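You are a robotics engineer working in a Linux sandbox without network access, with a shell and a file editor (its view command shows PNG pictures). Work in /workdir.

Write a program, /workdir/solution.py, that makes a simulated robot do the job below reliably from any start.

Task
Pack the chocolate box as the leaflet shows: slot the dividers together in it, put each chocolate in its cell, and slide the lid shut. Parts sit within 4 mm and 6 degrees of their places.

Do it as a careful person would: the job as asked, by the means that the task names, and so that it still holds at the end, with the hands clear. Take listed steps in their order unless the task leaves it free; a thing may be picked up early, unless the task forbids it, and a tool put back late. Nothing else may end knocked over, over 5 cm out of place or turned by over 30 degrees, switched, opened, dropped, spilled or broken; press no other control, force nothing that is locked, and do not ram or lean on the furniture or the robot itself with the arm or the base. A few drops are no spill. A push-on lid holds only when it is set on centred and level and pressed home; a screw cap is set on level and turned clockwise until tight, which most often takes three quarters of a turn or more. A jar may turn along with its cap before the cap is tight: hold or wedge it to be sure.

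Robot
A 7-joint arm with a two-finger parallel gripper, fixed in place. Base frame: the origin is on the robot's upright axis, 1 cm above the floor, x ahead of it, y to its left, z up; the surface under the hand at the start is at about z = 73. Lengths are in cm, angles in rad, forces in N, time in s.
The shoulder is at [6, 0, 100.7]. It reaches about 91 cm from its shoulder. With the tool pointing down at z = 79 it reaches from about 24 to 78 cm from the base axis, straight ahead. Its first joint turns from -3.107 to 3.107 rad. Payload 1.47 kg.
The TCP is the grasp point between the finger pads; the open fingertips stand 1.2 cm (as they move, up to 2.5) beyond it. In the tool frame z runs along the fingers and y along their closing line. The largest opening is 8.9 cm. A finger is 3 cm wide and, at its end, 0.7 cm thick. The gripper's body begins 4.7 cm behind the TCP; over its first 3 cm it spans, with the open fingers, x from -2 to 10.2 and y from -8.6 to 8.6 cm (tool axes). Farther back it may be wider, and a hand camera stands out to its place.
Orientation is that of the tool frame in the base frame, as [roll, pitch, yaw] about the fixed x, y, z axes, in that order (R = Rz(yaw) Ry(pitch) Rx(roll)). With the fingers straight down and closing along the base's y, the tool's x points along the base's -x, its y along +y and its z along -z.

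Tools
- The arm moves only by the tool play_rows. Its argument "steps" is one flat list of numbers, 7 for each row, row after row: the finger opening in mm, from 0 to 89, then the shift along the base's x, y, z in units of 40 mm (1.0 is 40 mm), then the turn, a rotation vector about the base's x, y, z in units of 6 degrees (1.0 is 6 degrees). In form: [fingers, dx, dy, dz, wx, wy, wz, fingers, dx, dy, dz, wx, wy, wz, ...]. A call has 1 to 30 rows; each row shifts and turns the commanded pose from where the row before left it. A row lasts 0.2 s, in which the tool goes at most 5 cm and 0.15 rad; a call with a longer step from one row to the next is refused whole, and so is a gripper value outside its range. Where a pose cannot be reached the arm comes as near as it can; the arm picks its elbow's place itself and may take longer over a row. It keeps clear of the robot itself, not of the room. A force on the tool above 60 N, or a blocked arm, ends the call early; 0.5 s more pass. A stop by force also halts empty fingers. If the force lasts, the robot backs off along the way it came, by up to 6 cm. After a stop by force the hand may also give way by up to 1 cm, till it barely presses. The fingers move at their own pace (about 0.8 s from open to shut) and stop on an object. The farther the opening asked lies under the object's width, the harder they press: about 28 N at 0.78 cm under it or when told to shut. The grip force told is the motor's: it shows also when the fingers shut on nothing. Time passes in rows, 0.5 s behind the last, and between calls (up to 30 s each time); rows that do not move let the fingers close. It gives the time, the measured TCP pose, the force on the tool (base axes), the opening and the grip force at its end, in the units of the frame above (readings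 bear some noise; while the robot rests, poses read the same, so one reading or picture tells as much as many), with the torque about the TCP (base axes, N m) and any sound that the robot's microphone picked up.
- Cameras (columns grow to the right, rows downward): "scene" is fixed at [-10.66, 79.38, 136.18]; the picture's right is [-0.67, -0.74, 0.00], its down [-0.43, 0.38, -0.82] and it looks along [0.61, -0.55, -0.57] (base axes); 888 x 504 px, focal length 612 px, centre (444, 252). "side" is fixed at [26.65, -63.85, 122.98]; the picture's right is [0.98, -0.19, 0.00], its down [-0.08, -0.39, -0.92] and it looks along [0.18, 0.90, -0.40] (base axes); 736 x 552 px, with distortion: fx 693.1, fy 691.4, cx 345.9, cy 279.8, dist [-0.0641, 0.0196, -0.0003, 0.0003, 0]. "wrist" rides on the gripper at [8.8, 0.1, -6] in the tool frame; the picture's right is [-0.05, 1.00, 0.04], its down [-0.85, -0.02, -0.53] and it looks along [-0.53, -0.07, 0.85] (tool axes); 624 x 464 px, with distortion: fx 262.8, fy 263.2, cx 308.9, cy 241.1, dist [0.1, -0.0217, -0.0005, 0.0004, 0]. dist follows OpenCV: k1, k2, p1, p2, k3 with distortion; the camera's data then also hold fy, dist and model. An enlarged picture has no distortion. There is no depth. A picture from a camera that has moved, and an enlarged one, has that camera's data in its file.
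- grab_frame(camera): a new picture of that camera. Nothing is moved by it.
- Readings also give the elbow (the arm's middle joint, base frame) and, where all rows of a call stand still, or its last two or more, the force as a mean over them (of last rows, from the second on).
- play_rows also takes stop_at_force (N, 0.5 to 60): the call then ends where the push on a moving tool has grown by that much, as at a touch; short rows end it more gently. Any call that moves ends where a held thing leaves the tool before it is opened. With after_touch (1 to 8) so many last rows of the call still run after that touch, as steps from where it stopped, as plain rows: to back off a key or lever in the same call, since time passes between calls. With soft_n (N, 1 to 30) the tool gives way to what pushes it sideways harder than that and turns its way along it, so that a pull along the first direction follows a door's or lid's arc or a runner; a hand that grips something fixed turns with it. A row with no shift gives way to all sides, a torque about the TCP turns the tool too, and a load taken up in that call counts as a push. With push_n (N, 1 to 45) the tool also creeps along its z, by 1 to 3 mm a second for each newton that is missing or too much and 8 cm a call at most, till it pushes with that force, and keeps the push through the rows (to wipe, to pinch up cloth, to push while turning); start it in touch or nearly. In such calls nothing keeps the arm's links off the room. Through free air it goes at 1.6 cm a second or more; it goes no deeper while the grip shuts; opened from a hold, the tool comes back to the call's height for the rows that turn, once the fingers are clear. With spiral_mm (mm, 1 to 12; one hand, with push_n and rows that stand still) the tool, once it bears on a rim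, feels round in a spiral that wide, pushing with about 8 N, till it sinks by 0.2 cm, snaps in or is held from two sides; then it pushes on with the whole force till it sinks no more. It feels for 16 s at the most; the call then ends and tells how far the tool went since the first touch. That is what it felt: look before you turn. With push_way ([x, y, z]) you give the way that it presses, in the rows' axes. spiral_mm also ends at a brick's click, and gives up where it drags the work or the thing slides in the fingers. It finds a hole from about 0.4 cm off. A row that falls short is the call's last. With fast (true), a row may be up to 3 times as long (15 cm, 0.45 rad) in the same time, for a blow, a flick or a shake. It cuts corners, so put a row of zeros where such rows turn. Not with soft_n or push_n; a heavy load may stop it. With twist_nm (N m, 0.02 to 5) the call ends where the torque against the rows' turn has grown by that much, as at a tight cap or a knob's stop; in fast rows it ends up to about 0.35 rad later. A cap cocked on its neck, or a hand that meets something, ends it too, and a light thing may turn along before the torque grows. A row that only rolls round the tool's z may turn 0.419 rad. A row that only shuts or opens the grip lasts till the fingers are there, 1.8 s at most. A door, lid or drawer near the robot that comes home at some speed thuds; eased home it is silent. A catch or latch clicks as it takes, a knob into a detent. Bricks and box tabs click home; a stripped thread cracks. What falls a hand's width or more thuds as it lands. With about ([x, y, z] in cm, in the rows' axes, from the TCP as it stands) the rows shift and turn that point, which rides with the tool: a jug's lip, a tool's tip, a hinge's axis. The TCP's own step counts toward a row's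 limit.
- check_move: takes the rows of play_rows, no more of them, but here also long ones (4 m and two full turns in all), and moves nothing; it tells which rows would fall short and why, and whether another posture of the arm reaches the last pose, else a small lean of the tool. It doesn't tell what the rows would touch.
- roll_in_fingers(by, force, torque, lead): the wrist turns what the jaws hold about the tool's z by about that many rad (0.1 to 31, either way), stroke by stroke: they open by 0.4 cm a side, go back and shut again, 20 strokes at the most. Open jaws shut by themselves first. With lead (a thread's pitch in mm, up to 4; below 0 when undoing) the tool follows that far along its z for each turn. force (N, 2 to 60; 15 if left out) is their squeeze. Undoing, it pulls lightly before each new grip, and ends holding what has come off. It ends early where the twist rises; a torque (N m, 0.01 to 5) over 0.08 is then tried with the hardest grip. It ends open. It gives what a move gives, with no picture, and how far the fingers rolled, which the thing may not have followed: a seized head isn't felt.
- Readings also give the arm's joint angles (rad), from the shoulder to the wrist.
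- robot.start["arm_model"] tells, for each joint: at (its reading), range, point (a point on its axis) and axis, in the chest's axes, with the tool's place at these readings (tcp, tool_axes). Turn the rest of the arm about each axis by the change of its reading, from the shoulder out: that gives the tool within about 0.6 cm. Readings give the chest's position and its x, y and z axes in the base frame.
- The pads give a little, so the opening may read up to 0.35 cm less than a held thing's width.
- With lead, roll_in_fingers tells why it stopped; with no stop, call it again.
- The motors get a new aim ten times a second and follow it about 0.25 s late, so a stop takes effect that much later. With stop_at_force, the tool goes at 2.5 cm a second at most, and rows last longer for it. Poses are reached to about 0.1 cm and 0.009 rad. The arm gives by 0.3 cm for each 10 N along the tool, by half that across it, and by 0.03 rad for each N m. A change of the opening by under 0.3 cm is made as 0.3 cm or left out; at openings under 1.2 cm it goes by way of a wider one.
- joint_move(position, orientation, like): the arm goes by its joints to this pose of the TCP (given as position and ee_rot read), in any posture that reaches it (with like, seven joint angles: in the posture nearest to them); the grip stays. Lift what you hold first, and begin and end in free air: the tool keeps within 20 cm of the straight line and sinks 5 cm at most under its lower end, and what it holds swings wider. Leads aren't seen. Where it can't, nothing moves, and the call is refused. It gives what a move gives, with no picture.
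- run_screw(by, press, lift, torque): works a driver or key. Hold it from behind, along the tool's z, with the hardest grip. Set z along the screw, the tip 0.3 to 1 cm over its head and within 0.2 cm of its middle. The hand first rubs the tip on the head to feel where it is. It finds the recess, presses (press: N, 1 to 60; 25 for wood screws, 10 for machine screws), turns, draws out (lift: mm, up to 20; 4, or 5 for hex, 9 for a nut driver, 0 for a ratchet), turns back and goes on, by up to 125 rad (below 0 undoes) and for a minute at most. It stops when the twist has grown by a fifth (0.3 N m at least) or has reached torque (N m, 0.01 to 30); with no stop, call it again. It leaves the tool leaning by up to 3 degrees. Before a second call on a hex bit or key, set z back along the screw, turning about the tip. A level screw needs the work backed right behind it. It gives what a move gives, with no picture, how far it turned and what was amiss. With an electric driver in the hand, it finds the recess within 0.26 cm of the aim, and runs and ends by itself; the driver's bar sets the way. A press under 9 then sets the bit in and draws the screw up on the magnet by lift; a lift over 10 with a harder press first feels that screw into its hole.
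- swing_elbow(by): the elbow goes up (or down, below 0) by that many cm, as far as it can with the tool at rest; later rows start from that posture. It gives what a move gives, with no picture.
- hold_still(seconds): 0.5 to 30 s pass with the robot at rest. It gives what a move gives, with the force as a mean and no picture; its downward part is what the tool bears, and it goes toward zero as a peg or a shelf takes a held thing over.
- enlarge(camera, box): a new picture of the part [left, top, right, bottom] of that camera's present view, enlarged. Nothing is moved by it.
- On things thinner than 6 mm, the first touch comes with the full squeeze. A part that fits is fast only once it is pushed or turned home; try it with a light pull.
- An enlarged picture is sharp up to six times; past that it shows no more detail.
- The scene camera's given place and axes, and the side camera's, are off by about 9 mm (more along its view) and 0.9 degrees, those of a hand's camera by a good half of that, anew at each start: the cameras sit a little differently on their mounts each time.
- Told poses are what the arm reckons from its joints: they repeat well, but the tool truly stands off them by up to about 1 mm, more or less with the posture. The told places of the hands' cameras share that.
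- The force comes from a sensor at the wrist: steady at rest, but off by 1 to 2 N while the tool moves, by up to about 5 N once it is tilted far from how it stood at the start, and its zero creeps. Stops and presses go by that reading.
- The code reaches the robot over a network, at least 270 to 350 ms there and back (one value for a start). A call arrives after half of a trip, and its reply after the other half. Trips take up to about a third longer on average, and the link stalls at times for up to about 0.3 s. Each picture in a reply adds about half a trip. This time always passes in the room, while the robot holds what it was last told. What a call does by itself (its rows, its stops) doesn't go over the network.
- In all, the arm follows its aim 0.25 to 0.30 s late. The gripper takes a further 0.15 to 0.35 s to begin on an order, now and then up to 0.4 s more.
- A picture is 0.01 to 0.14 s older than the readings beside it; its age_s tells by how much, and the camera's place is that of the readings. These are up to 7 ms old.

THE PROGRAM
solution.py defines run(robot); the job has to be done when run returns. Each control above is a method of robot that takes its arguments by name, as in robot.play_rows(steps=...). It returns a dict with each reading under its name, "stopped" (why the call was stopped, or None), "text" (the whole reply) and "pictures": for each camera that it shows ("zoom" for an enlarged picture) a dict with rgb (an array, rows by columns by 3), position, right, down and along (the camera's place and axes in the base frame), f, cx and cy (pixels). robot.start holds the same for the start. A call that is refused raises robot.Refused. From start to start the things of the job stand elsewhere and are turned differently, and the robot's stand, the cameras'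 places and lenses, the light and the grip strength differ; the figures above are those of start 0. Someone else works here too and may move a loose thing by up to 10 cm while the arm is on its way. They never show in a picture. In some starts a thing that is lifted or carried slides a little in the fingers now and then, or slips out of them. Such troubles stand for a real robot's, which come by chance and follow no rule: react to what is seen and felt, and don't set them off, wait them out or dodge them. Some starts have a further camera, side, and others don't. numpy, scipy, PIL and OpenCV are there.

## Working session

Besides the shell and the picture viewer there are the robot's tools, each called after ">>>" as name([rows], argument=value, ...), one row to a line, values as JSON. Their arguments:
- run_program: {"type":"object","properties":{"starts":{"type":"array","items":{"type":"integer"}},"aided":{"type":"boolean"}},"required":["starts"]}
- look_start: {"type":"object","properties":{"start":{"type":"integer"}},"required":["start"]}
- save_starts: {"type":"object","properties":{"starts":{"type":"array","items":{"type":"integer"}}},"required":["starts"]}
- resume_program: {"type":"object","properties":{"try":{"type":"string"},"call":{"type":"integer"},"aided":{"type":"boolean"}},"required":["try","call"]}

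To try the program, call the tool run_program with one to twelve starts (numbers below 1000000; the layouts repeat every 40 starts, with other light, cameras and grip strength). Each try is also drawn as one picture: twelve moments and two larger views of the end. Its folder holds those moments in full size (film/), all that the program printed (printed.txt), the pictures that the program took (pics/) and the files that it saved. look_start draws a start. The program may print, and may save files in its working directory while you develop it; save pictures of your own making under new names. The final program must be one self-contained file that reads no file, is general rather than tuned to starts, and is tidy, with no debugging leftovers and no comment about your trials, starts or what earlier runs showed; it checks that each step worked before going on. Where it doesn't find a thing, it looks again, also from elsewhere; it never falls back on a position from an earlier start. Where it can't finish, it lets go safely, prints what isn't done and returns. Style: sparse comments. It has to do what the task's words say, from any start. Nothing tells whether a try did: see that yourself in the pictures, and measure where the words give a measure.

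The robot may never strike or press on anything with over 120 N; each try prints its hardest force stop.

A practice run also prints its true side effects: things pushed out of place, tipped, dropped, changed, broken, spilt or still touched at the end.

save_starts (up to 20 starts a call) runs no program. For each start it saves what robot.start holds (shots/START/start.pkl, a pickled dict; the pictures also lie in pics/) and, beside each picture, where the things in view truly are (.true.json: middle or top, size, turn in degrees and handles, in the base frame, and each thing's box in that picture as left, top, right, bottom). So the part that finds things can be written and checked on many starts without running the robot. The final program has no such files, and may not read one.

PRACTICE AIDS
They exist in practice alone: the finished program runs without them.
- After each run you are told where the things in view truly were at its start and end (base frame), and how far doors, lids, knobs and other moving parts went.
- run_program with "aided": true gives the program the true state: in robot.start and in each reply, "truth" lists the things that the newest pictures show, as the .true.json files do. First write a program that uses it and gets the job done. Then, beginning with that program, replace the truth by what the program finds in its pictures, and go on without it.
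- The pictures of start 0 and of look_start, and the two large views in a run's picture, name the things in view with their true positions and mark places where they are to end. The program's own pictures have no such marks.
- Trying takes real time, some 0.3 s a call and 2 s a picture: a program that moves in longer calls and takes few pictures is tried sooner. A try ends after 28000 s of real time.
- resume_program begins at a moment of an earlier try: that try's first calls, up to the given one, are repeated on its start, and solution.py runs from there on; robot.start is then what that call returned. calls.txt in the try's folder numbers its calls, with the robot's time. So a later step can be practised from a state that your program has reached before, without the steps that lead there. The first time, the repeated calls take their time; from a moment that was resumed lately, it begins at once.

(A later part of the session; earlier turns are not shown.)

```bash
cd /workdir && ls && wc -l src/*.py solution.py && cat final.py && cat build.sh
```

```text
__pycache__
build.sh
dev
exp
final.py
pics
runs
shots
solution.py
src
start0
viz
   147 src/a_base.py
    18 src/a_debug.py
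   224 src/b_arm.py
   218 src/c_view.py
    72 src/c_w.py
    27 src/d_kit.py
    61 src/e_leaflet.py
    76 src/f_box.py
   120 src/g_dividers.py
    52 src/g_fallen.py
   150 src/h_sweets.py
   241 src/j_job.py
  1037 src/k_steps.py
  2478 solution.py
  4921 total
"""Builds the clean solution.py from src/ (drops the debug file and all note/DEBUG statements)."""
import ast, glob, re
text = ''.join(open(f).read().rstrip('\n') + '\n\n\n' for f in sorted(glob.glob('/workdir/src/[a-y]_*.py')) if 'a_debug' not in f)
def is_note(n): return isinstance(n, ast.Expr) and isinstance(n.value, ast.Call) and getattr(n.value.func, 'id', '') == 'note'
drop = set()
for n in ast.walk(ast.parse(text)):
    if is_note(n) or isinstance(n, ast.If) and not n.orelse and ('DEBUG' in ast.dump(n.test) or all(map(is_note, n.body))):
        drop |= set(range(n.lineno, n.end_lineno + 1))
text = '\n'.join(l for i, l in enumerate(text.split('\n'), 1) if i not in drop).rstrip('\n') + '\n'
tree = ast.parse(text)
open('/workdir/solution.py', 'w').write(text)
for i, l in enumerate(text.split('\n'), 1):
    if len(l) > 120 or re.search(r'\bnote\(|DEBUG|STRENGTH|CALLS', l) or l != l.rstrip(): print(i, len(l), l.strip())
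words = re.findall(r'\w+', text)
names = {n.name for n in ast.walk(tree) if isinstance(n, (ast.FunctionDef, ast.ClassDef))} | {n.id for n in ast.walk(tree) if isinstance(n, ast.Name)} | {n.attr for n in ast.walk(tree) if isinstance(n, ast.Attribute) and isinstance(n.ctx, ast.Store)}
import builtins
print('used once:', [n for n in names if words.count(n) == 1 and not hasattr(builtins, n) and not n.startswith('__')])
for f in ast.walk(tree):
    if isinstance(f, ast.FunctionDef):
        st = {n.id for n in ast.walk(f) if isinstance(n, ast.Name) and isinstance(n.ctx, ast.Store)} | {a.arg for a in f.args.args}
        ld = {n.id for n in ast.walk(f) if isinstance(n, ast.Name) and isinstance(n.ctx, ast.Load)}
        if st - ld - {'_', 'self', 'cls'}: print('unused in', f.name, st - ld - {'_', 'self', 'cls'})
print(text.count('\n'), 'lines')
cd /workdir; cat src/[a-y]_*.py "$@" > solution.py; python -m py_compile solution.py && wc -l solution.py
```

```bash
cd /workdir && cat src/k_steps.py
```

```text
# ---------------------------------------------------------------- the steps

class Stock:
    """Where to look first for parts of one sort: where one slipped out, then where they were."""

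    def __init__(self, bench):
        self.bench, self.spot, self.lost = bench, None, None

    def places(self):
        if self.lost is not None:
            yield self.lost
            self.lost = None
        if self.spot is not None:
            yield self.spot


class Step:
    """A piece of the job: `act` works at it and `done` looks whether it is finished."""

    name, tries = "", 6

    def __init__(self, bench, stock=None):
        self.bench, self.arm, self.eyes, self.scale = bench, bench.arm, bench.eyes, bench.scale
        self.stock, self.attempt = stock or Stock(bench), 0

    def run(self):
        for self.attempt in range(self.tries + 1):
            try:
                if self.attempt and self.done():
                    return
                if self.attempt < self.tries:
                    self.act()
            except Trouble as trouble:
                print(f"{self.name}: {trouble}.")
                note('at', self.arm.pose.p, self.arm.reply['time'], self.arm.reply['stopped'])
                if isinstance(trouble, Slipped) and self.bench.source:
                    self.stock.lost = flat(self.arm.pose.p) + (self.arm.table + 1.5) * Z
                    self.bench.let_go(self.bench.source[1])
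                self.bench.put_back()
        raise Trouble("it did not work after several attempts")

    def make_room(self):
        """Checks each new place of the box, and moves the box if it cannot be worked on there."""
        bench = self.bench
        if bench.station is None or norm(bench.box.p - bench.station) > 2:
            with suppress(Trouble):
                PlaceBox(bench).run()
            bench.station = bench.box.p


def bare_table(view, plan, box, scale, taken):
    """Each grid point's distance from anything but the table top and the box."""
    colour = np.log(cv2.GaussianBlur(plan.picture(view, view.colour, box.p[2]), (0, 0), 0.8) + 8)
    tint = np.dstack([colour[..., 0] - colour[..., 1], colour[..., 2] - colour[..., 1], colour[..., 1]])
    beyond = (abs(box.inv()(plan.ground)) - scale * BOX_HALF)[..., :2].max(2)
    usual = np.nanmedian(tint[(beyond > 2) & (beyond < 7)], 0)
    bare = (abs(tint - usual + (0, 0, 0.15)) < (0.06, 0.06, 0.4)).all(2)
    bare = ndimage.median_filter(bare, 3) | (beyond < 1.8)
    bare[plan.index(taken)] = False
    return ndimage.distance_transform_edt(np.pad(bare, 1))[1:-1, 1:-1] * plan.cell


class PlaceBox(Step):
    """Moves the box, only if need be: to where the arm can fill and shut it, or back to where it stood."""

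    name, tries = "Making room", 3

    def __init__(self, bench, home=None, keep_off=NO_LOAD):
        super().__init__(bench)
        self.home, self.keep_off = home, keep_off

    def awkward(self, box):
        def at(x, yaws):
            return min(self.arm.effort(box @ Pose(vec(x, 0, 8), pointing_down(yaw))) for yaw in yaws)

        across = math.pi / 2, -math.pi / 2
        lid = min(at(10, [yaw]) + at(31, [yaw]) for yaw in across)
        astray = 0 if self.home is None else norm(box.p - self.home)
        return lid if math.isinf(lid) else lid + at(-7, across) + at(0, (0, math.pi)) + max(0, astray - 1)

    def done(self):
        return self.awkward(self.bench.box) < 4

    def act(self):
        bench, arm = self.bench, self.arm
        if self.done():
            return
        arm.asked = WIDE
        goal, grip, lift = self.choose(self.eyes.look_from(ring(bench.box.p, 40), 42))
        bench.look_at_box()
        note('moving box', goal.p - bench.box.p, wrap(goal.yaw - bench.box.yaw) / DEG, lift)
        bench.hover(bench.box @ grip, 1.9)
        if not bench.track_box(self.eyes.look()):
            raise Trouble("the box is no longer where it was")
        bench.take(bench.box @ grip, BOX_WALL * self.scale)
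        try:
            arm.line(arm.pose.moved(lift * Z), 1.0)
            arm.line((goal @ grip).moved(lift * Z), 1.2)
            arm.feel(goal @ grip, 6, 0.3)
        finally:
            held = arm.pose @ grip.inv()
            bench.box = level(flat(held.p) + arm.table * Z, held.yaw)
            bench.let_go(1.9)
            bench.look_at_box()

    def choose(self, view):
        """The nearest easy place for the box, the grip on its wall and how high to lift it."""
        box, scale = self.bench.box, self.scale
        plan = Plan(box.p, 30, 0.3)
        free = bare_table(view, plan, box, scale, self.keep_off)
        foot = scale * BOX_HALF * lattice(np.linspace(-1, 1, 15), np.linspace(-1, 1, 9))
        walls = [pair for side in (1, -1) for pair in grips(scale * vec(0, side * 4.975, 3.55), BOX_WALL)]
        places = []
        for shift, degrees in itertools.product(lattice(range(-12, 13, 2), range(-12, 13, 2)), range(-140, 141, 10)):
            goal = level(box.p + shift, box.yaw + degrees * DEG)
            room = free[plan.index(goal(foot))].min()
            if room > 0.8:
                cost = 0.1 * norm(shift) + (norm(shift) > 4.5) + abs(degrees) / 60 + max(0, 1.8 - room)
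                places.append((cost, goal))
        options = []
        for cost, goal in sorted(places, key=lambda place: place[0]):
            if options and cost > min(option[0] for option in options):
                break
            cost += self.awkward(goal)
            if math.isfinite(cost):
                way = [box.blend(goal, share) for share in np.linspace(0, 1, 11)]
                clear = min(free[plan.index(pose(foot))].min() for pose in way) > 0.6
                options += [(cost + 2 * (not clear) + lean + self.arm.effort(*(pose @ grip for pose in way[::2])) / 3,
                             (goal, grip, 0.7 if clear else 4.8)) for lean, grip in walls if lean < 1.6]
        return cheapest(options, "there is no room to turn the box")


class Divider(Step):
    """Takes a divider off the block and pushes it down between the box's ribs."""

    tries = 9

    def __init__(self, bench, stock, length, x):
        super().__init__(bench, stock)
        self.length = length
        self.name = "The long divider" if length == LONG else f"Short divider {SLOTS.index(x) + 1}"
        self.seat = level(self.scale * vec(x, 0, BOX_FLOOR + DIVIDER_HIGH), 0 if length == LONG else math.pi / 2)
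        self.in_slot, self.tried, self.awkward, self.released = None, [], False, False

    def done(self):
        view = self.bench.look_at_box(self.slant())
        seat, fits = self.bench.box @ self.seat, []
        for height, pitch in itertools.product(np.arange(0, 2.9, 0.4), (0, -1.4, 1.4)):
            guess = seat.nudged(vec(0, 0, height, 0, pitch / self.length, 0))
            pose, score = fit(divider_top(self.length, ends=False), self.scale, guess, [view],
                              (0, 0, 0.3, 0, 0.08, 0), (0.25, 0.2, 0.15, 0.1))
            fits.append((score * min(1.0, 1.5 * shine([view], pose, 0.8 * self.length)), pose))
        score, pose = max(fits, key=lambda pair: pair[0])
        self.in_slot = pose if score > 0.5 else None
        note(self.name, score, pose.p[2] - seat.p[2], pose.tilt, level=2)
        return score > 0.5 and pose.p[2] - seat.p[2] + abs(pose.x[2]) * self.length / 2 < 0.28

    def slant(self):
        """Looking across the divider shows how high it stands."""
        outward = self.bench.box.R.T @ toward(self.arm.bearing(self.bench.box.p))
        return 0.55 * self.seat.y * (1 if self.seat.y @ outward > 0 else -1)

    def act(self):
        if self.in_slot is not None:
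            return self.press()
        self.make_room()
        stock = self.stock
        if self.released:
            stock.lost, stock.across, self.released = self.bench.box(self.seat.p / 2), None, False
        stock.find(self.length)
        try:
            fallen = [face for length, face in stock.fallen if length == self.length]
            options = self.options(stock.standing)
            if fallen and (self.bench.in_box(fallen[0].p) or not options):
                grip = Fallen(self, stock.examine(self.length, fallen[self.attempt % len(fallen)])).fetch()
            else:
                grip = self.fetch(*cheapest(options, "no divider can be gripped"))
            self.insert(grip)
            self.released = True
        except Trouble:
            stock.across = None
            raise

    def seats(self, grip):
        seat = self.bench.box @ self.seat
        return [(self.arm.effort(pose @ grip, self.bench.above(pose @ grip, CARRY)), pose)
                for pose in (seat, seat.reversed())]

    def grips(self, depths):
        """The grips on the faces with which the divider can be put in its slot, with their costs."""
        spots = (2.3, -2.3, 0, 6.7, -6.7) if self.length == LONG else (2.2, -2.2, 0)
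        for x, depth in itertools.product(spots, depths):
            for lean, grip in grips(vec(x * self.scale, 0, -depth), DIVIDER_THICK):
                cost = min(cost for cost, _ in self.seats(grip))
                if math.isfinite(cost):
                    yield cost + lean + (depth < 1) + 0.4 * abs(abs(x) - 2.2) + 0.7 * (x * grip.x[0] > 0), grip

    def options(self, standing):
        options = []
        for part in (pose for length, pose in standing if length == self.length):
            obstacles = self.stock.obstacles(part)
            misses = sum(norm(part.p - spot) < 0.3 for spot in self.tried)
            for (cost, grip), opening in itertools.product(self.grips((1.1, 0.6)), (1.3, 0.8)):
                for skew in sorted(range(-20, 21, 4), key=abs):
                    pose = skewed(part @ grip, skew)
                    effort = self.arm.effort(pose, self.bench.above(pose, HOVER))
                    room = finger_room(pose, opening, obstacles)
                    if math.isfinite(effort) and room > 0.05:
                        cost += effort + abs(skew) / 2 + 8 * max(0, 0.35 - room) + 4 * (misses + (opening < 1))
                        options.append((cost, (part, grip, skew, opening)))
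                        break
        return options

    def fetch(self, part, grip, skew, opening):
        bench = self.bench
        note('grip', grip.p, grip.tilt / DEG, skew, opening, level=2)
        self.tried.append(part.p)
        bench.hover(skewed(part @ grip, skew), opening)
        view = self.eyes.look(around(part, (self.length / 2, 0), 1))
        part, score = fit(divider_top(self.length), self.scale, part, [view],
                          (0.1, 0.2, 0, 0, 0, 0.03), (0.25, 0.2, 0.15, 0.1))
        score *= min(1.0, 1.5 * shine([view], part, self.length * self.scale))
        note('hover', score, level=2)
        if score < 0.45:
            raise Trouble("the divider is no longer where it was")
        bench.take(skewed(part @ grip, skew), DIVIDER_THICK * self.scale, slack=0.17 + abs(skew) / 40)
        grip = part.inv() @ skewed(self.arm.pose, -skew)
        self.arm.rise(CARRY, 1.0)
        return grip

    def insert(self, grip):
        bench, scale = self.bench, self.scale
        seat = bench.box.inv() @ cheapest(self.seats(grip), "the slot is out of reach")
        clear = (BOX_TOP - BOX_FLOOR) * scale + 0.5
        for aside, along in ((0, 0), (0, 0), (0.1, 0.1), (-0.1, -0.1), (0.15, -0.2), (-0.15, 0.2)):
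            grip = self.in_hand(bench.carry_to_box(seat @ grip, clear), grip)
            goal = bench.box @ seat @ grip.moved(vec(along, aside, 0))
            if self.lower(goal):
                return bench.let_go(1.3)
            note('blocked', self.arm.pose.p - goal.p, self.arm.reply['force'])
        raise Trouble("the divider does not go between the ribs")

    def lower(self, goal):
        """Goes just past the rim, the ribs' tops and the notches in turn; False if one of them bears."""
        arm, scale, free = self.arm, self.scale, math.inf
        for height, tolerance in ((BOX_TOP - BOX_FLOOR, 0.06), (DIVIDER_HIGH, 0.045), (DIVIDER_HIGH / 2, None)):
            if tolerance:
                ready = goal.moved((height * scale + 0.35) * Z)
                arm.play(arm.steps(arm.pose, ready, 2.0))
                arm.settle(ready, tolerance, self.length / 2)
            before, free = free, arm.weigh()
            past = goal.moved((height * scale - 0.45) * Z)
            if free - before > 1.3 or arm.feel(past, 5, 0.3) or arm.weigh() - free > 0.9:
                note('bears', height, free - before, arm.reply['force'][2] - free)
                return False
            note('lower', height, arm.pose.p - goal.p, arm.reply['force'][2] - free)
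        arm.feel(goal.moved(-0.1 * Z), 6, 0.3)
        note('gap', arm.pose.p - goal.p, arm.reply['force'], level=2)
        return True

    def in_hand(self, view, grip):
        """The grip as it is now, since the divider may have slid."""
        afar = self.bench.from_afar()
        if afar and self.show_face(afar, grip):
            view, afar = self.eyes.look(), self.bench.from_afar()
        expected = self.arm.pose @ grip.inv()
        part, score = held_divider(view, afar, self.length, self.scale, expected, grip(2 * Z))
        note('in hand', score, expected.inv()(part.p), turn_of(expected.R.T @ part.R), level=2)
        if self.arm.opening < 0.12:
            raise Slipped("the divider is no longer in the fingers")
        return part.inv() @ self.arm.pose if score > 0.5 else grip

    def show_face(self, views, grip):
        """Turns the divider if these cameras see it only end on, and tells whether it did."""
        def breadth(pose):
            return max(abs(unit(view.pose.p - pose.p) @ pose.y) for view in views)

        arm, part = self.arm, self.arm.pose @ grip.inv()
        if breadth(part) > 0.45:
            return False
        turned = [part.nudged(vec(0, 0, 1.5, 0, 0, degrees * DEG)) for degrees in sorted(range(-45, 46, 15), key=abs)]
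        arm.line(turned[0] @ grip)
        arm.line(min(turned, key=lambda pose: arm.effort(pose @ grip) + 10 * max(0, 0.55 - breadth(pose))) @ grip)
        note('shown', breadth(part), breadth(arm.pose @ grip.inv()))
        return True

    def press(self):
        """Presses a divider that stands high in its slot with the shut fingertips."""
        bench, arm, top = self.bench, self.arm, self.in_slot
        x = math.copysign(min(abs(top.x[2]) * 30, 0.25 * self.length), top.x[2])
        seat = bench.box @ self.seat
        poses = [(lean, seat @ grip) for lean, grip in grips(x * X, 0, np.arange(4) * math.pi / 2)]
        pose = cheapest([(3 * lean + arm.effort(pose), pose) for lean, pose in poses], "the slot is out of reach")
        arm.asked = 0
        arm.travel(bench.above(pose, CARRY))
        arm.feel(pose.moved(-0.4 * Z), 15, 0.3)


class Fallen:
    """Gets a fallen divider between the pads; one that lies flat is first laid on the box's wall."""

    def __init__(self, step, face):
        self.step, self.bench, self.arm, self.face = step, step.bench, step.arm, face
< truncated lines 304-736 >
...x.R @ stroke)
                arm.play(arm.steps(arm.pose, goal, 0.15), push_n=2.5, push_way=[0, 0, -1])
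                note('nudged', arm.pose.p - goal.p, arm.reply['force'], free)
                return


ENTRY = 1.3  # how deep the first stroke takes the lid's tip


class Lid(Step):
    """Takes the lid by its handle, feeds it into the grooves and pushes it shut."""

    name, tries = "The lid", 8

    def __init__(self, bench):
        super().__init__(bench)
        self.shut = Pose(self.scale * vec(BOX_WALL - BOX_HALF[0] + LID_HALF[0], 0, GROOVE + LID_THICK))
        self.mouth = (2 * BOX_HALF[0] - BOX_WALL) * self.scale
        self.handle = Pose(self.scale * flat(HANDLE))
        self.tips = lattice((-9,), (-4.5, 4.5))
        self.in_grooves, self.home, self.pushes, self.hidden = None, None, 0, False

    def in_box(self, out, lift=0.0):
        """The lid's pose when it lacks this much of being shut."""
        return self.bench.box @ self.shut.moved(out * X + lift * Z)

    def done(self):
        self.arm.asked = WIDE
        beyond = 17 if self.in_grooves is None else max(12, self.in_grooves + 1)
        view, fits = self.bench.look_at_box(distance=30, beyond=beyond), []
        for out in np.arange(0, self.mouth - 3, 0.5):
            lid, score = fit_lid([view], self.scale, self.in_box(out), (0.4, 0.1, 0.05, 0, 0, 0.01), LID_ENDS)
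            window = math.prod(support([(view, edge.at(lid, self.scale))], 0.25, 0.35) for edge in LID_WINDOW)
            fits.append((lid, (0.9 + 0.1 * score) * window * has_handle([view], lid, self.scale)))
        lid, score = strongest(fits)
        out = self.in_box(0).inv()(lid.p)[0]
        self.in_grooves = out if score > 0.4 else None
        note('lid at', score, out)
        return score > 0.4 and out < 0.1 + 0.02 * self.pushes

    def act(self):
        if self.in_grooves is not None:
            return self.push(self.in_grooves)
        if self.home is None:
            self.home = self.bench.box.p
        lid = self.find()
        depth = self.depth(lid)
        if depth is None:
            with suppress(Trouble):
                PlaceBox(self.bench, self.home, LID_FRAME.at(lid, self.scale).points).run()
        elif depth > 4:
            return self.push(self.mouth - depth)
        options = self.options(lid)
        if all(math.isinf(cost) for cost, _ in options):
            return self.drag(lid)
        grip = self.fetch(lid, *cheapest(options, ""))
        if depth is None:
            return self.feed(grip)
        free = self.arm.weigh() - 0.4
        self.arm.play(self.arm.steps(self.arm.pose, self.in_box(self.mouth - depth, 0.1) @ grip, 0.5))
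        self.bench.from_afar(10)
        self.slide(grip, depth, free)
        self.let_go(grip)

    def depth(self, lid):
        """How far the lid's tip already sticks in the grooves, if it does."""
        x, y, z = self.in_box(self.mouth).inv()(lid(-self.scale * LID_HALF[0] * X)) + self.scale * LID_HALF[0] * X
        return -x if x < -0.2 and abs(y) < 0.7 and abs(z) < 0.55 and lid.x @ self.bench.box.x > 0.97 else None

    def find(self):
        bench = self.bench
        self.arm.asked = WIDE
        for spot in itertools.chain(self.stock.places(), (lid_spot(bench, views) for views in bench.surveys())):
            if spot is not None:
                views = self.eyes.look_twice(spot, 13)
                lid, score = strongest(lid_in(views, flat(spot) + (self.arm.table + height) * Z, 12, self.scale)
                                       for height in (1.2, 3.8))
                note('lid', score, level=2)
                if score > 0.65:
                    self.stock.spot = lid.p
                    return lid
        raise Trouble("the lid is not to be seen")

    def width(self, grip):
        return 2 * self.scale * HANDLE_HALF[abs(grip.y).argmax()]

    def faces_away(self, grip):
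        """Whether the wrist camera is on the side of the handle where there is no lid."""
        return grip.x[0] > 0.5

    def grips(self):
        """Grips across the handle and, at a price, on its ends."""
        tip = self.handle.p + 0.3 * Z
        for price, half, yaw in zip((0, 1.5), HANDLE_HALF, (math.pi / 2, 0)):
            for lean, grip in grips(tip, 2 * half * self.scale, (yaw, yaw + math.pi)):
                yield price + lean, grip.moved(1.15 * math.sin(grip.tilt) * Z)

    def options(self, lid):
        """Grips with their skews; only in the narrow grip does the lid turn to follow the pads."""
        options = []
        for (cost, grip), skew in itertools.product(self.grips(), range(-15, 16, 3)):
            cost += abs(skew) / 3.5 * self.width(grip) + 3 * self.faces_away(grip)
            grip = grip.moved((self.width(grip) / 2 + 0.7) * abs(skew) * DEG * Z)
            if abs(grip.y[1]) > 0.5:
                grip, skew = skewed(grip, skew), 0
            pose = skewed(lid @ grip, skew)
            cost += self.arm.effort(pose, self.bench.above(pose, HOVER),
                                    self.in_box(self.mouth - 8) @ grip, self.in_box(self.mouth + 2.5) @ grip)
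            options.append((cost if cost < 20 else math.inf, (grip, skew)))
        return options

    def drag(self, lid):
        shift = -12 * toward(self.arm.bearing(lid.p))
        self.bench.drag(lid(lattice((0, -2, -4, -6), (0, -2, 2))), shift)
        self.stock.spot = lid.p + shift

    def fetch(self, lid, grip, skew):
        bench, arm = self.bench, self.arm
        note('lid grip', self.width(grip), grip.tilt / DEG, skew, lid.tilt / DEG)
        bench.hover(skewed(lid @ grip, skew), self.width(grip) + 1.3)
        lid, score = fit(LID_FRAME, self.scale, lid, [self.eyes.look()], (0.5, 0.5, 0.05, 0, 0, 0.04))
        note('hover', score, level=2)
        if score < 0.55:
            raise Trouble("the lid is no longer where it was")
        bench.take(skewed(lid @ grip, skew), self.width(grip), slack=0.45 + abs(skew) / 40)
        return lid.inv() @ skewed(arm.pose, -skew)

    def locate(self, views, lid, slack, wide):
        """The lid's pose in the views; a wide search tries it drooping and rolled, the mildest first."""
        fits = [(lid, 0)]
        turns = lattice((0, -2, 2, -4, 4), np.arange(-9, 7.1, 0.75)) if wide else [0 * Z]
        for angles in sorted(turns, key=norm):
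            if views and strongest(fits)[1] < 0.8:
                guess = lid @ self.handle.nudged(np.r_[0 * Z, angles * DEG]) @ self.handle.inv()
                pose, score = fit_lid(views, self.scale, guess, slack)
                fits.append((pose, score - 0.03 * (wrap(pose.yaw - guess.yaw) / slack[5]) ** 2))
        seen, score = strongest(fits)
        if views: note('lid in hand', len(views), len(fits), score, lid.inv()(seen(-9 * X)) + 9 * X, turn_of(lid.R.T @ seen.R), level=2)
        return (seen, True) if score > 0.6 else (lid, False)

    def in_hand(self, grip):
        """The grip as it is now: the wrist camera shows how the lid sits, the others where its tip hangs."""
        close = [] if self.faces_away(grip) else [self.eyes.look()]
        lid, known = self.locate(close, self.arm.pose @ grip.inv(), (0.1, 0.5, 0.3, 0.08, 0.03, 0.03), True)
        afar = self.bench.from_afar(10)
        lid, seen = self.locate(afar, lid, (0.1, 0.1, 0.1, 0.008, 0.01 if known else 0.03, 0.007), not known)
        if not (known or seen) and (close or afar and not self.hidden):
            self.hidden = not close  # if the arm hides it again, touch alone has to do
            raise Trouble("the lid is not seen to sit right in the fingers")
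        return lid.inv() @ self.arm.pose

    def feed(self, grip):
        """Brings the lid's tip into the grooves; where it misses them, the box gives way."""
        bench, arm = self.bench, self.arm
        arm.load = grip.inv()(around(Pose(), LID_HALF, 0))
        for lift in (0.12, 0.23, 0.02):
            self.approach(grip)
            grip = self.aim(grip, self.in_box(self.mouth + 0.5, lift))
            free = arm.weigh()
            stopped = arm.feel(arm.pose.moved(-(0.5 + ENTRY) * bench.box.x - 0.1 * Z), 6, 0.3)
            depth = ENTRY - bench.shoved()
            entered = not stopped and (bench.watching and depth > 0.85 or depth > 0.3 and self.held_down(free))
            if entered and self.slide(grip, depth, free) > 3:
                return self.let_go(grip)
            note('!! lid blocked', lift, depth, entered)
            arm.line(self.in_box(self.mouth + 2.5, lift) @ grip, 0.6)
            if entered and self.held_down(free):
                return self.let_go(grip)
        raise Trouble("the lid does not enter the grooves")

    def approach(self, grip):
        """Looks at the box from over it, then brings the lid in front of its open end."""
        bench, arm = self.bench, self.arm
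        arm.rise(CARRY + 2, 1.0)
        poses = [(0.1 * out, arm.raised(self.in_box(out) @ grip, CARRY + 5)) for out in (1, 5, 9, 13)]
        arm.travel(min(poses, key=lambda pair: pair[0] + arm.effort(pair[1]))[1], 2.5)
        if not bench.track_box(self.eyes.look(), enough=0.62 - 0.04 * self.attempt):
            raise Trouble("the box is no longer where it was")
        arm.travel(bench.above(self.in_box(self.mouth + 2.5) @ grip, CARRY + 2), 2.5)
        arm.line(self.in_box(self.mouth + 2.5, 0.5) @ grip, 1.0)

    def aim(self, grip, ready):
        """Lines the lid up by sight and by touch, and anew if it has slid in the fingers meanwhile."""
        arm = self.arm
        grip = self.in_hand(grip)
        for _ in range(4):
            for _ in range(2):
                arm.settle(ready @ grip, 0.05, 18)
                grip = self.in_hand(grip)
                if abs((arm.pose @ grip.inv())(self.tips) - ready(self.tips)).max() < 0.15:
                    break
            seen, felt = grip, self.touched(grip)
            arm.settle(ready @ felt, 0.05, 18)
            grip = self.in_hand(seen)
            slid = (arm.pose @ grip.inv())(self.tips) - (arm.pose @ seen.inv())(self.tips)
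            note('slid', slid[:, 2])
            if abs(slid[:, 2].mean()) < 0.15:
                return felt
        arm.settle(ready @ grip, 0.05, 18)
        return grip

    def touched(self, grip):
        """The grip with the tip's height set right by a touch on top of the rails."""
        arm, top, error = self.arm, (BOX_TOP - GROOVE) * self.scale, 0.0
        outside, inside = (self.in_box(self.mouth + out, top + 0.6) @ grip for out in (0.5, -1.3))
        arm.line(outside, 1.0)
        arm.line(inside, 1.0)
        free, height = arm.weigh(), 0.6
        for drop in np.arange(0.3, 1.4, 0.2):
            arm.line(inside.moved(-drop * Z))
            bearing = arm.weigh() - free
            clear, height = height, ((arm.pose @ grip.inv())(-8 * X) - self.in_box(0, top).p)[2]
            note('tip', height, bearing)
            if bearing > 0.6:
                error = min(height + 0.045 * bearing, clear + 0.02)
                break
        arm.line(inside, 1.0)
        arm.line(outside, 1.0)
        note('tip error', error)
        return self.handle.nudged(vec(0, 0, 0, 0, error / 16.3, 0)) @ self.handle.inv() @ grip

    def held_down(self, free):
        """Tells whether the tip lies under the rails, by lifting it a little."""
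        arm, pose = self.arm, self.arm.pose
        for lift in (0.25, 0.5, 0.75):
            arm.line(pose.moved(lift * Z))
            note('lifted', lift, arm.reply['force'][2] - free)
            if arm.weigh() - free < -0.7:
                arm.line(pose)
                return True
        return False

    def slide(self, grip, depth, free):
        """Slides the lid on until the grooves can bear it, and gives its depth; it must not lift the box."""
        bench, arm = self.bench, self.arm
        track, shoved, stuck = (bench.box.inv() @ arm.pose).moved(depth * X), 0.0, False
        way = ENTRY - depth
        try:
            while depth + 1.2 * min(shoved, 2) < (7 if bench.watching else 9) and shoved < 3.5 and not stuck:
                wanted, least = (0.8, 0.25) if way > 0.5 else (0.15, -0.8)
                for _ in range(4):
                    bearing = arm.weigh() - free
                    error = bearing - wanted
                    if abs(error) > 0.55:
                        track = track.moved(np.clip(0.04 * error + math.copysign(0.045, error), -0.16, 0.16) * Z)
                    if bearing > least:
                        break
                    arm.line(bench.box @ track.moved(-depth * X))
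                    note('lowered', bearing)
                note('bearing', bearing)
                stuck = arm.feel(bench.box @ track.moved(-(depth + 2.2) * X), 8, 0.45)
                way = bench.shoved()
                depth, shoved = track.p[0] - bench.box.inv()(arm.pose.p)[0], shoved + way
        except Trouble:
            self.let_go(grip)
            raise
        return depth

    def let_go(self, grip):
        self.stock.spot = (self.arm.pose @ grip.inv()).p
        self.bench.let_go(self.width(grip) + 1.3)

    def push(self, out):
        """Eases the lid home with the finger behind its handle.

        Short rising strokes take the lid's weight off the grooves, so that the loose box stays put."""
        bench, arm = self.bench, self.arm
        grip = cheapest([(3 * cost + arm.effort(self.in_box(0) @ grip, self.in_box(out) @ grip), grip)
                         for cost, grip in self.grips() if abs(grip.y[0]) > 0.5], "the lid's handle is out of reach")
        arm.asked = self.width(grip) + 1.6
        arm.travel(bench.above(self.in_box(out) @ grip, CARRY))
        if arm.feel(self.in_box(out) @ grip):
            raise Trouble("the fingers met something on the way down")
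        path, stroke = [arm.pose], ((1.35, 0.85), (0.95, 0.85), (1.05, 0))
        for start, (ahead, lift) in itertools.product(np.arange(out, 1.5, -0.65), stroke):
            corner = self.in_box(start - ahead, lift) @ grip
            path += arm.steps(path[-1], corner, 0.35) + [corner]
        arm.play(path[1:] + arm.steps(path[-1], self.in_box(-1.6, 0.4) @ grip, 0.35), stop_at_force=15)
        self.pushes += 1
        note('pushed', arm.reply['force'], arm.reply['stopped'])
        arm.line(arm.pose.moved(0.6 * bench.box.x))


def run(robot):
    bench = Bench(robot)
    doing = "Looking over the table"
    try:
        bench.survey()
        bench.read_leaflet()
        bench.measure_box()
        stock, platter = DividerStock(bench), Platter(bench)
        steps = [Divider(bench, stock, LONG, 0.0)] + [Divider(bench, stock, SHORT, x) for x in SLOTS]
        steps += [Chocolate(bench, platter, index) for index in range(len(CELLS))]
        steps += [Lid(bench)]
        for step in steps:
            doing = step.name
            step.run()
        print("The box is packed and its lid is shut.")
    except Exception as trouble:
        print(f"Not done from this step on. {doing}: {trouble}.")
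    with suppress(Trouble):
        bench.put_back()
```

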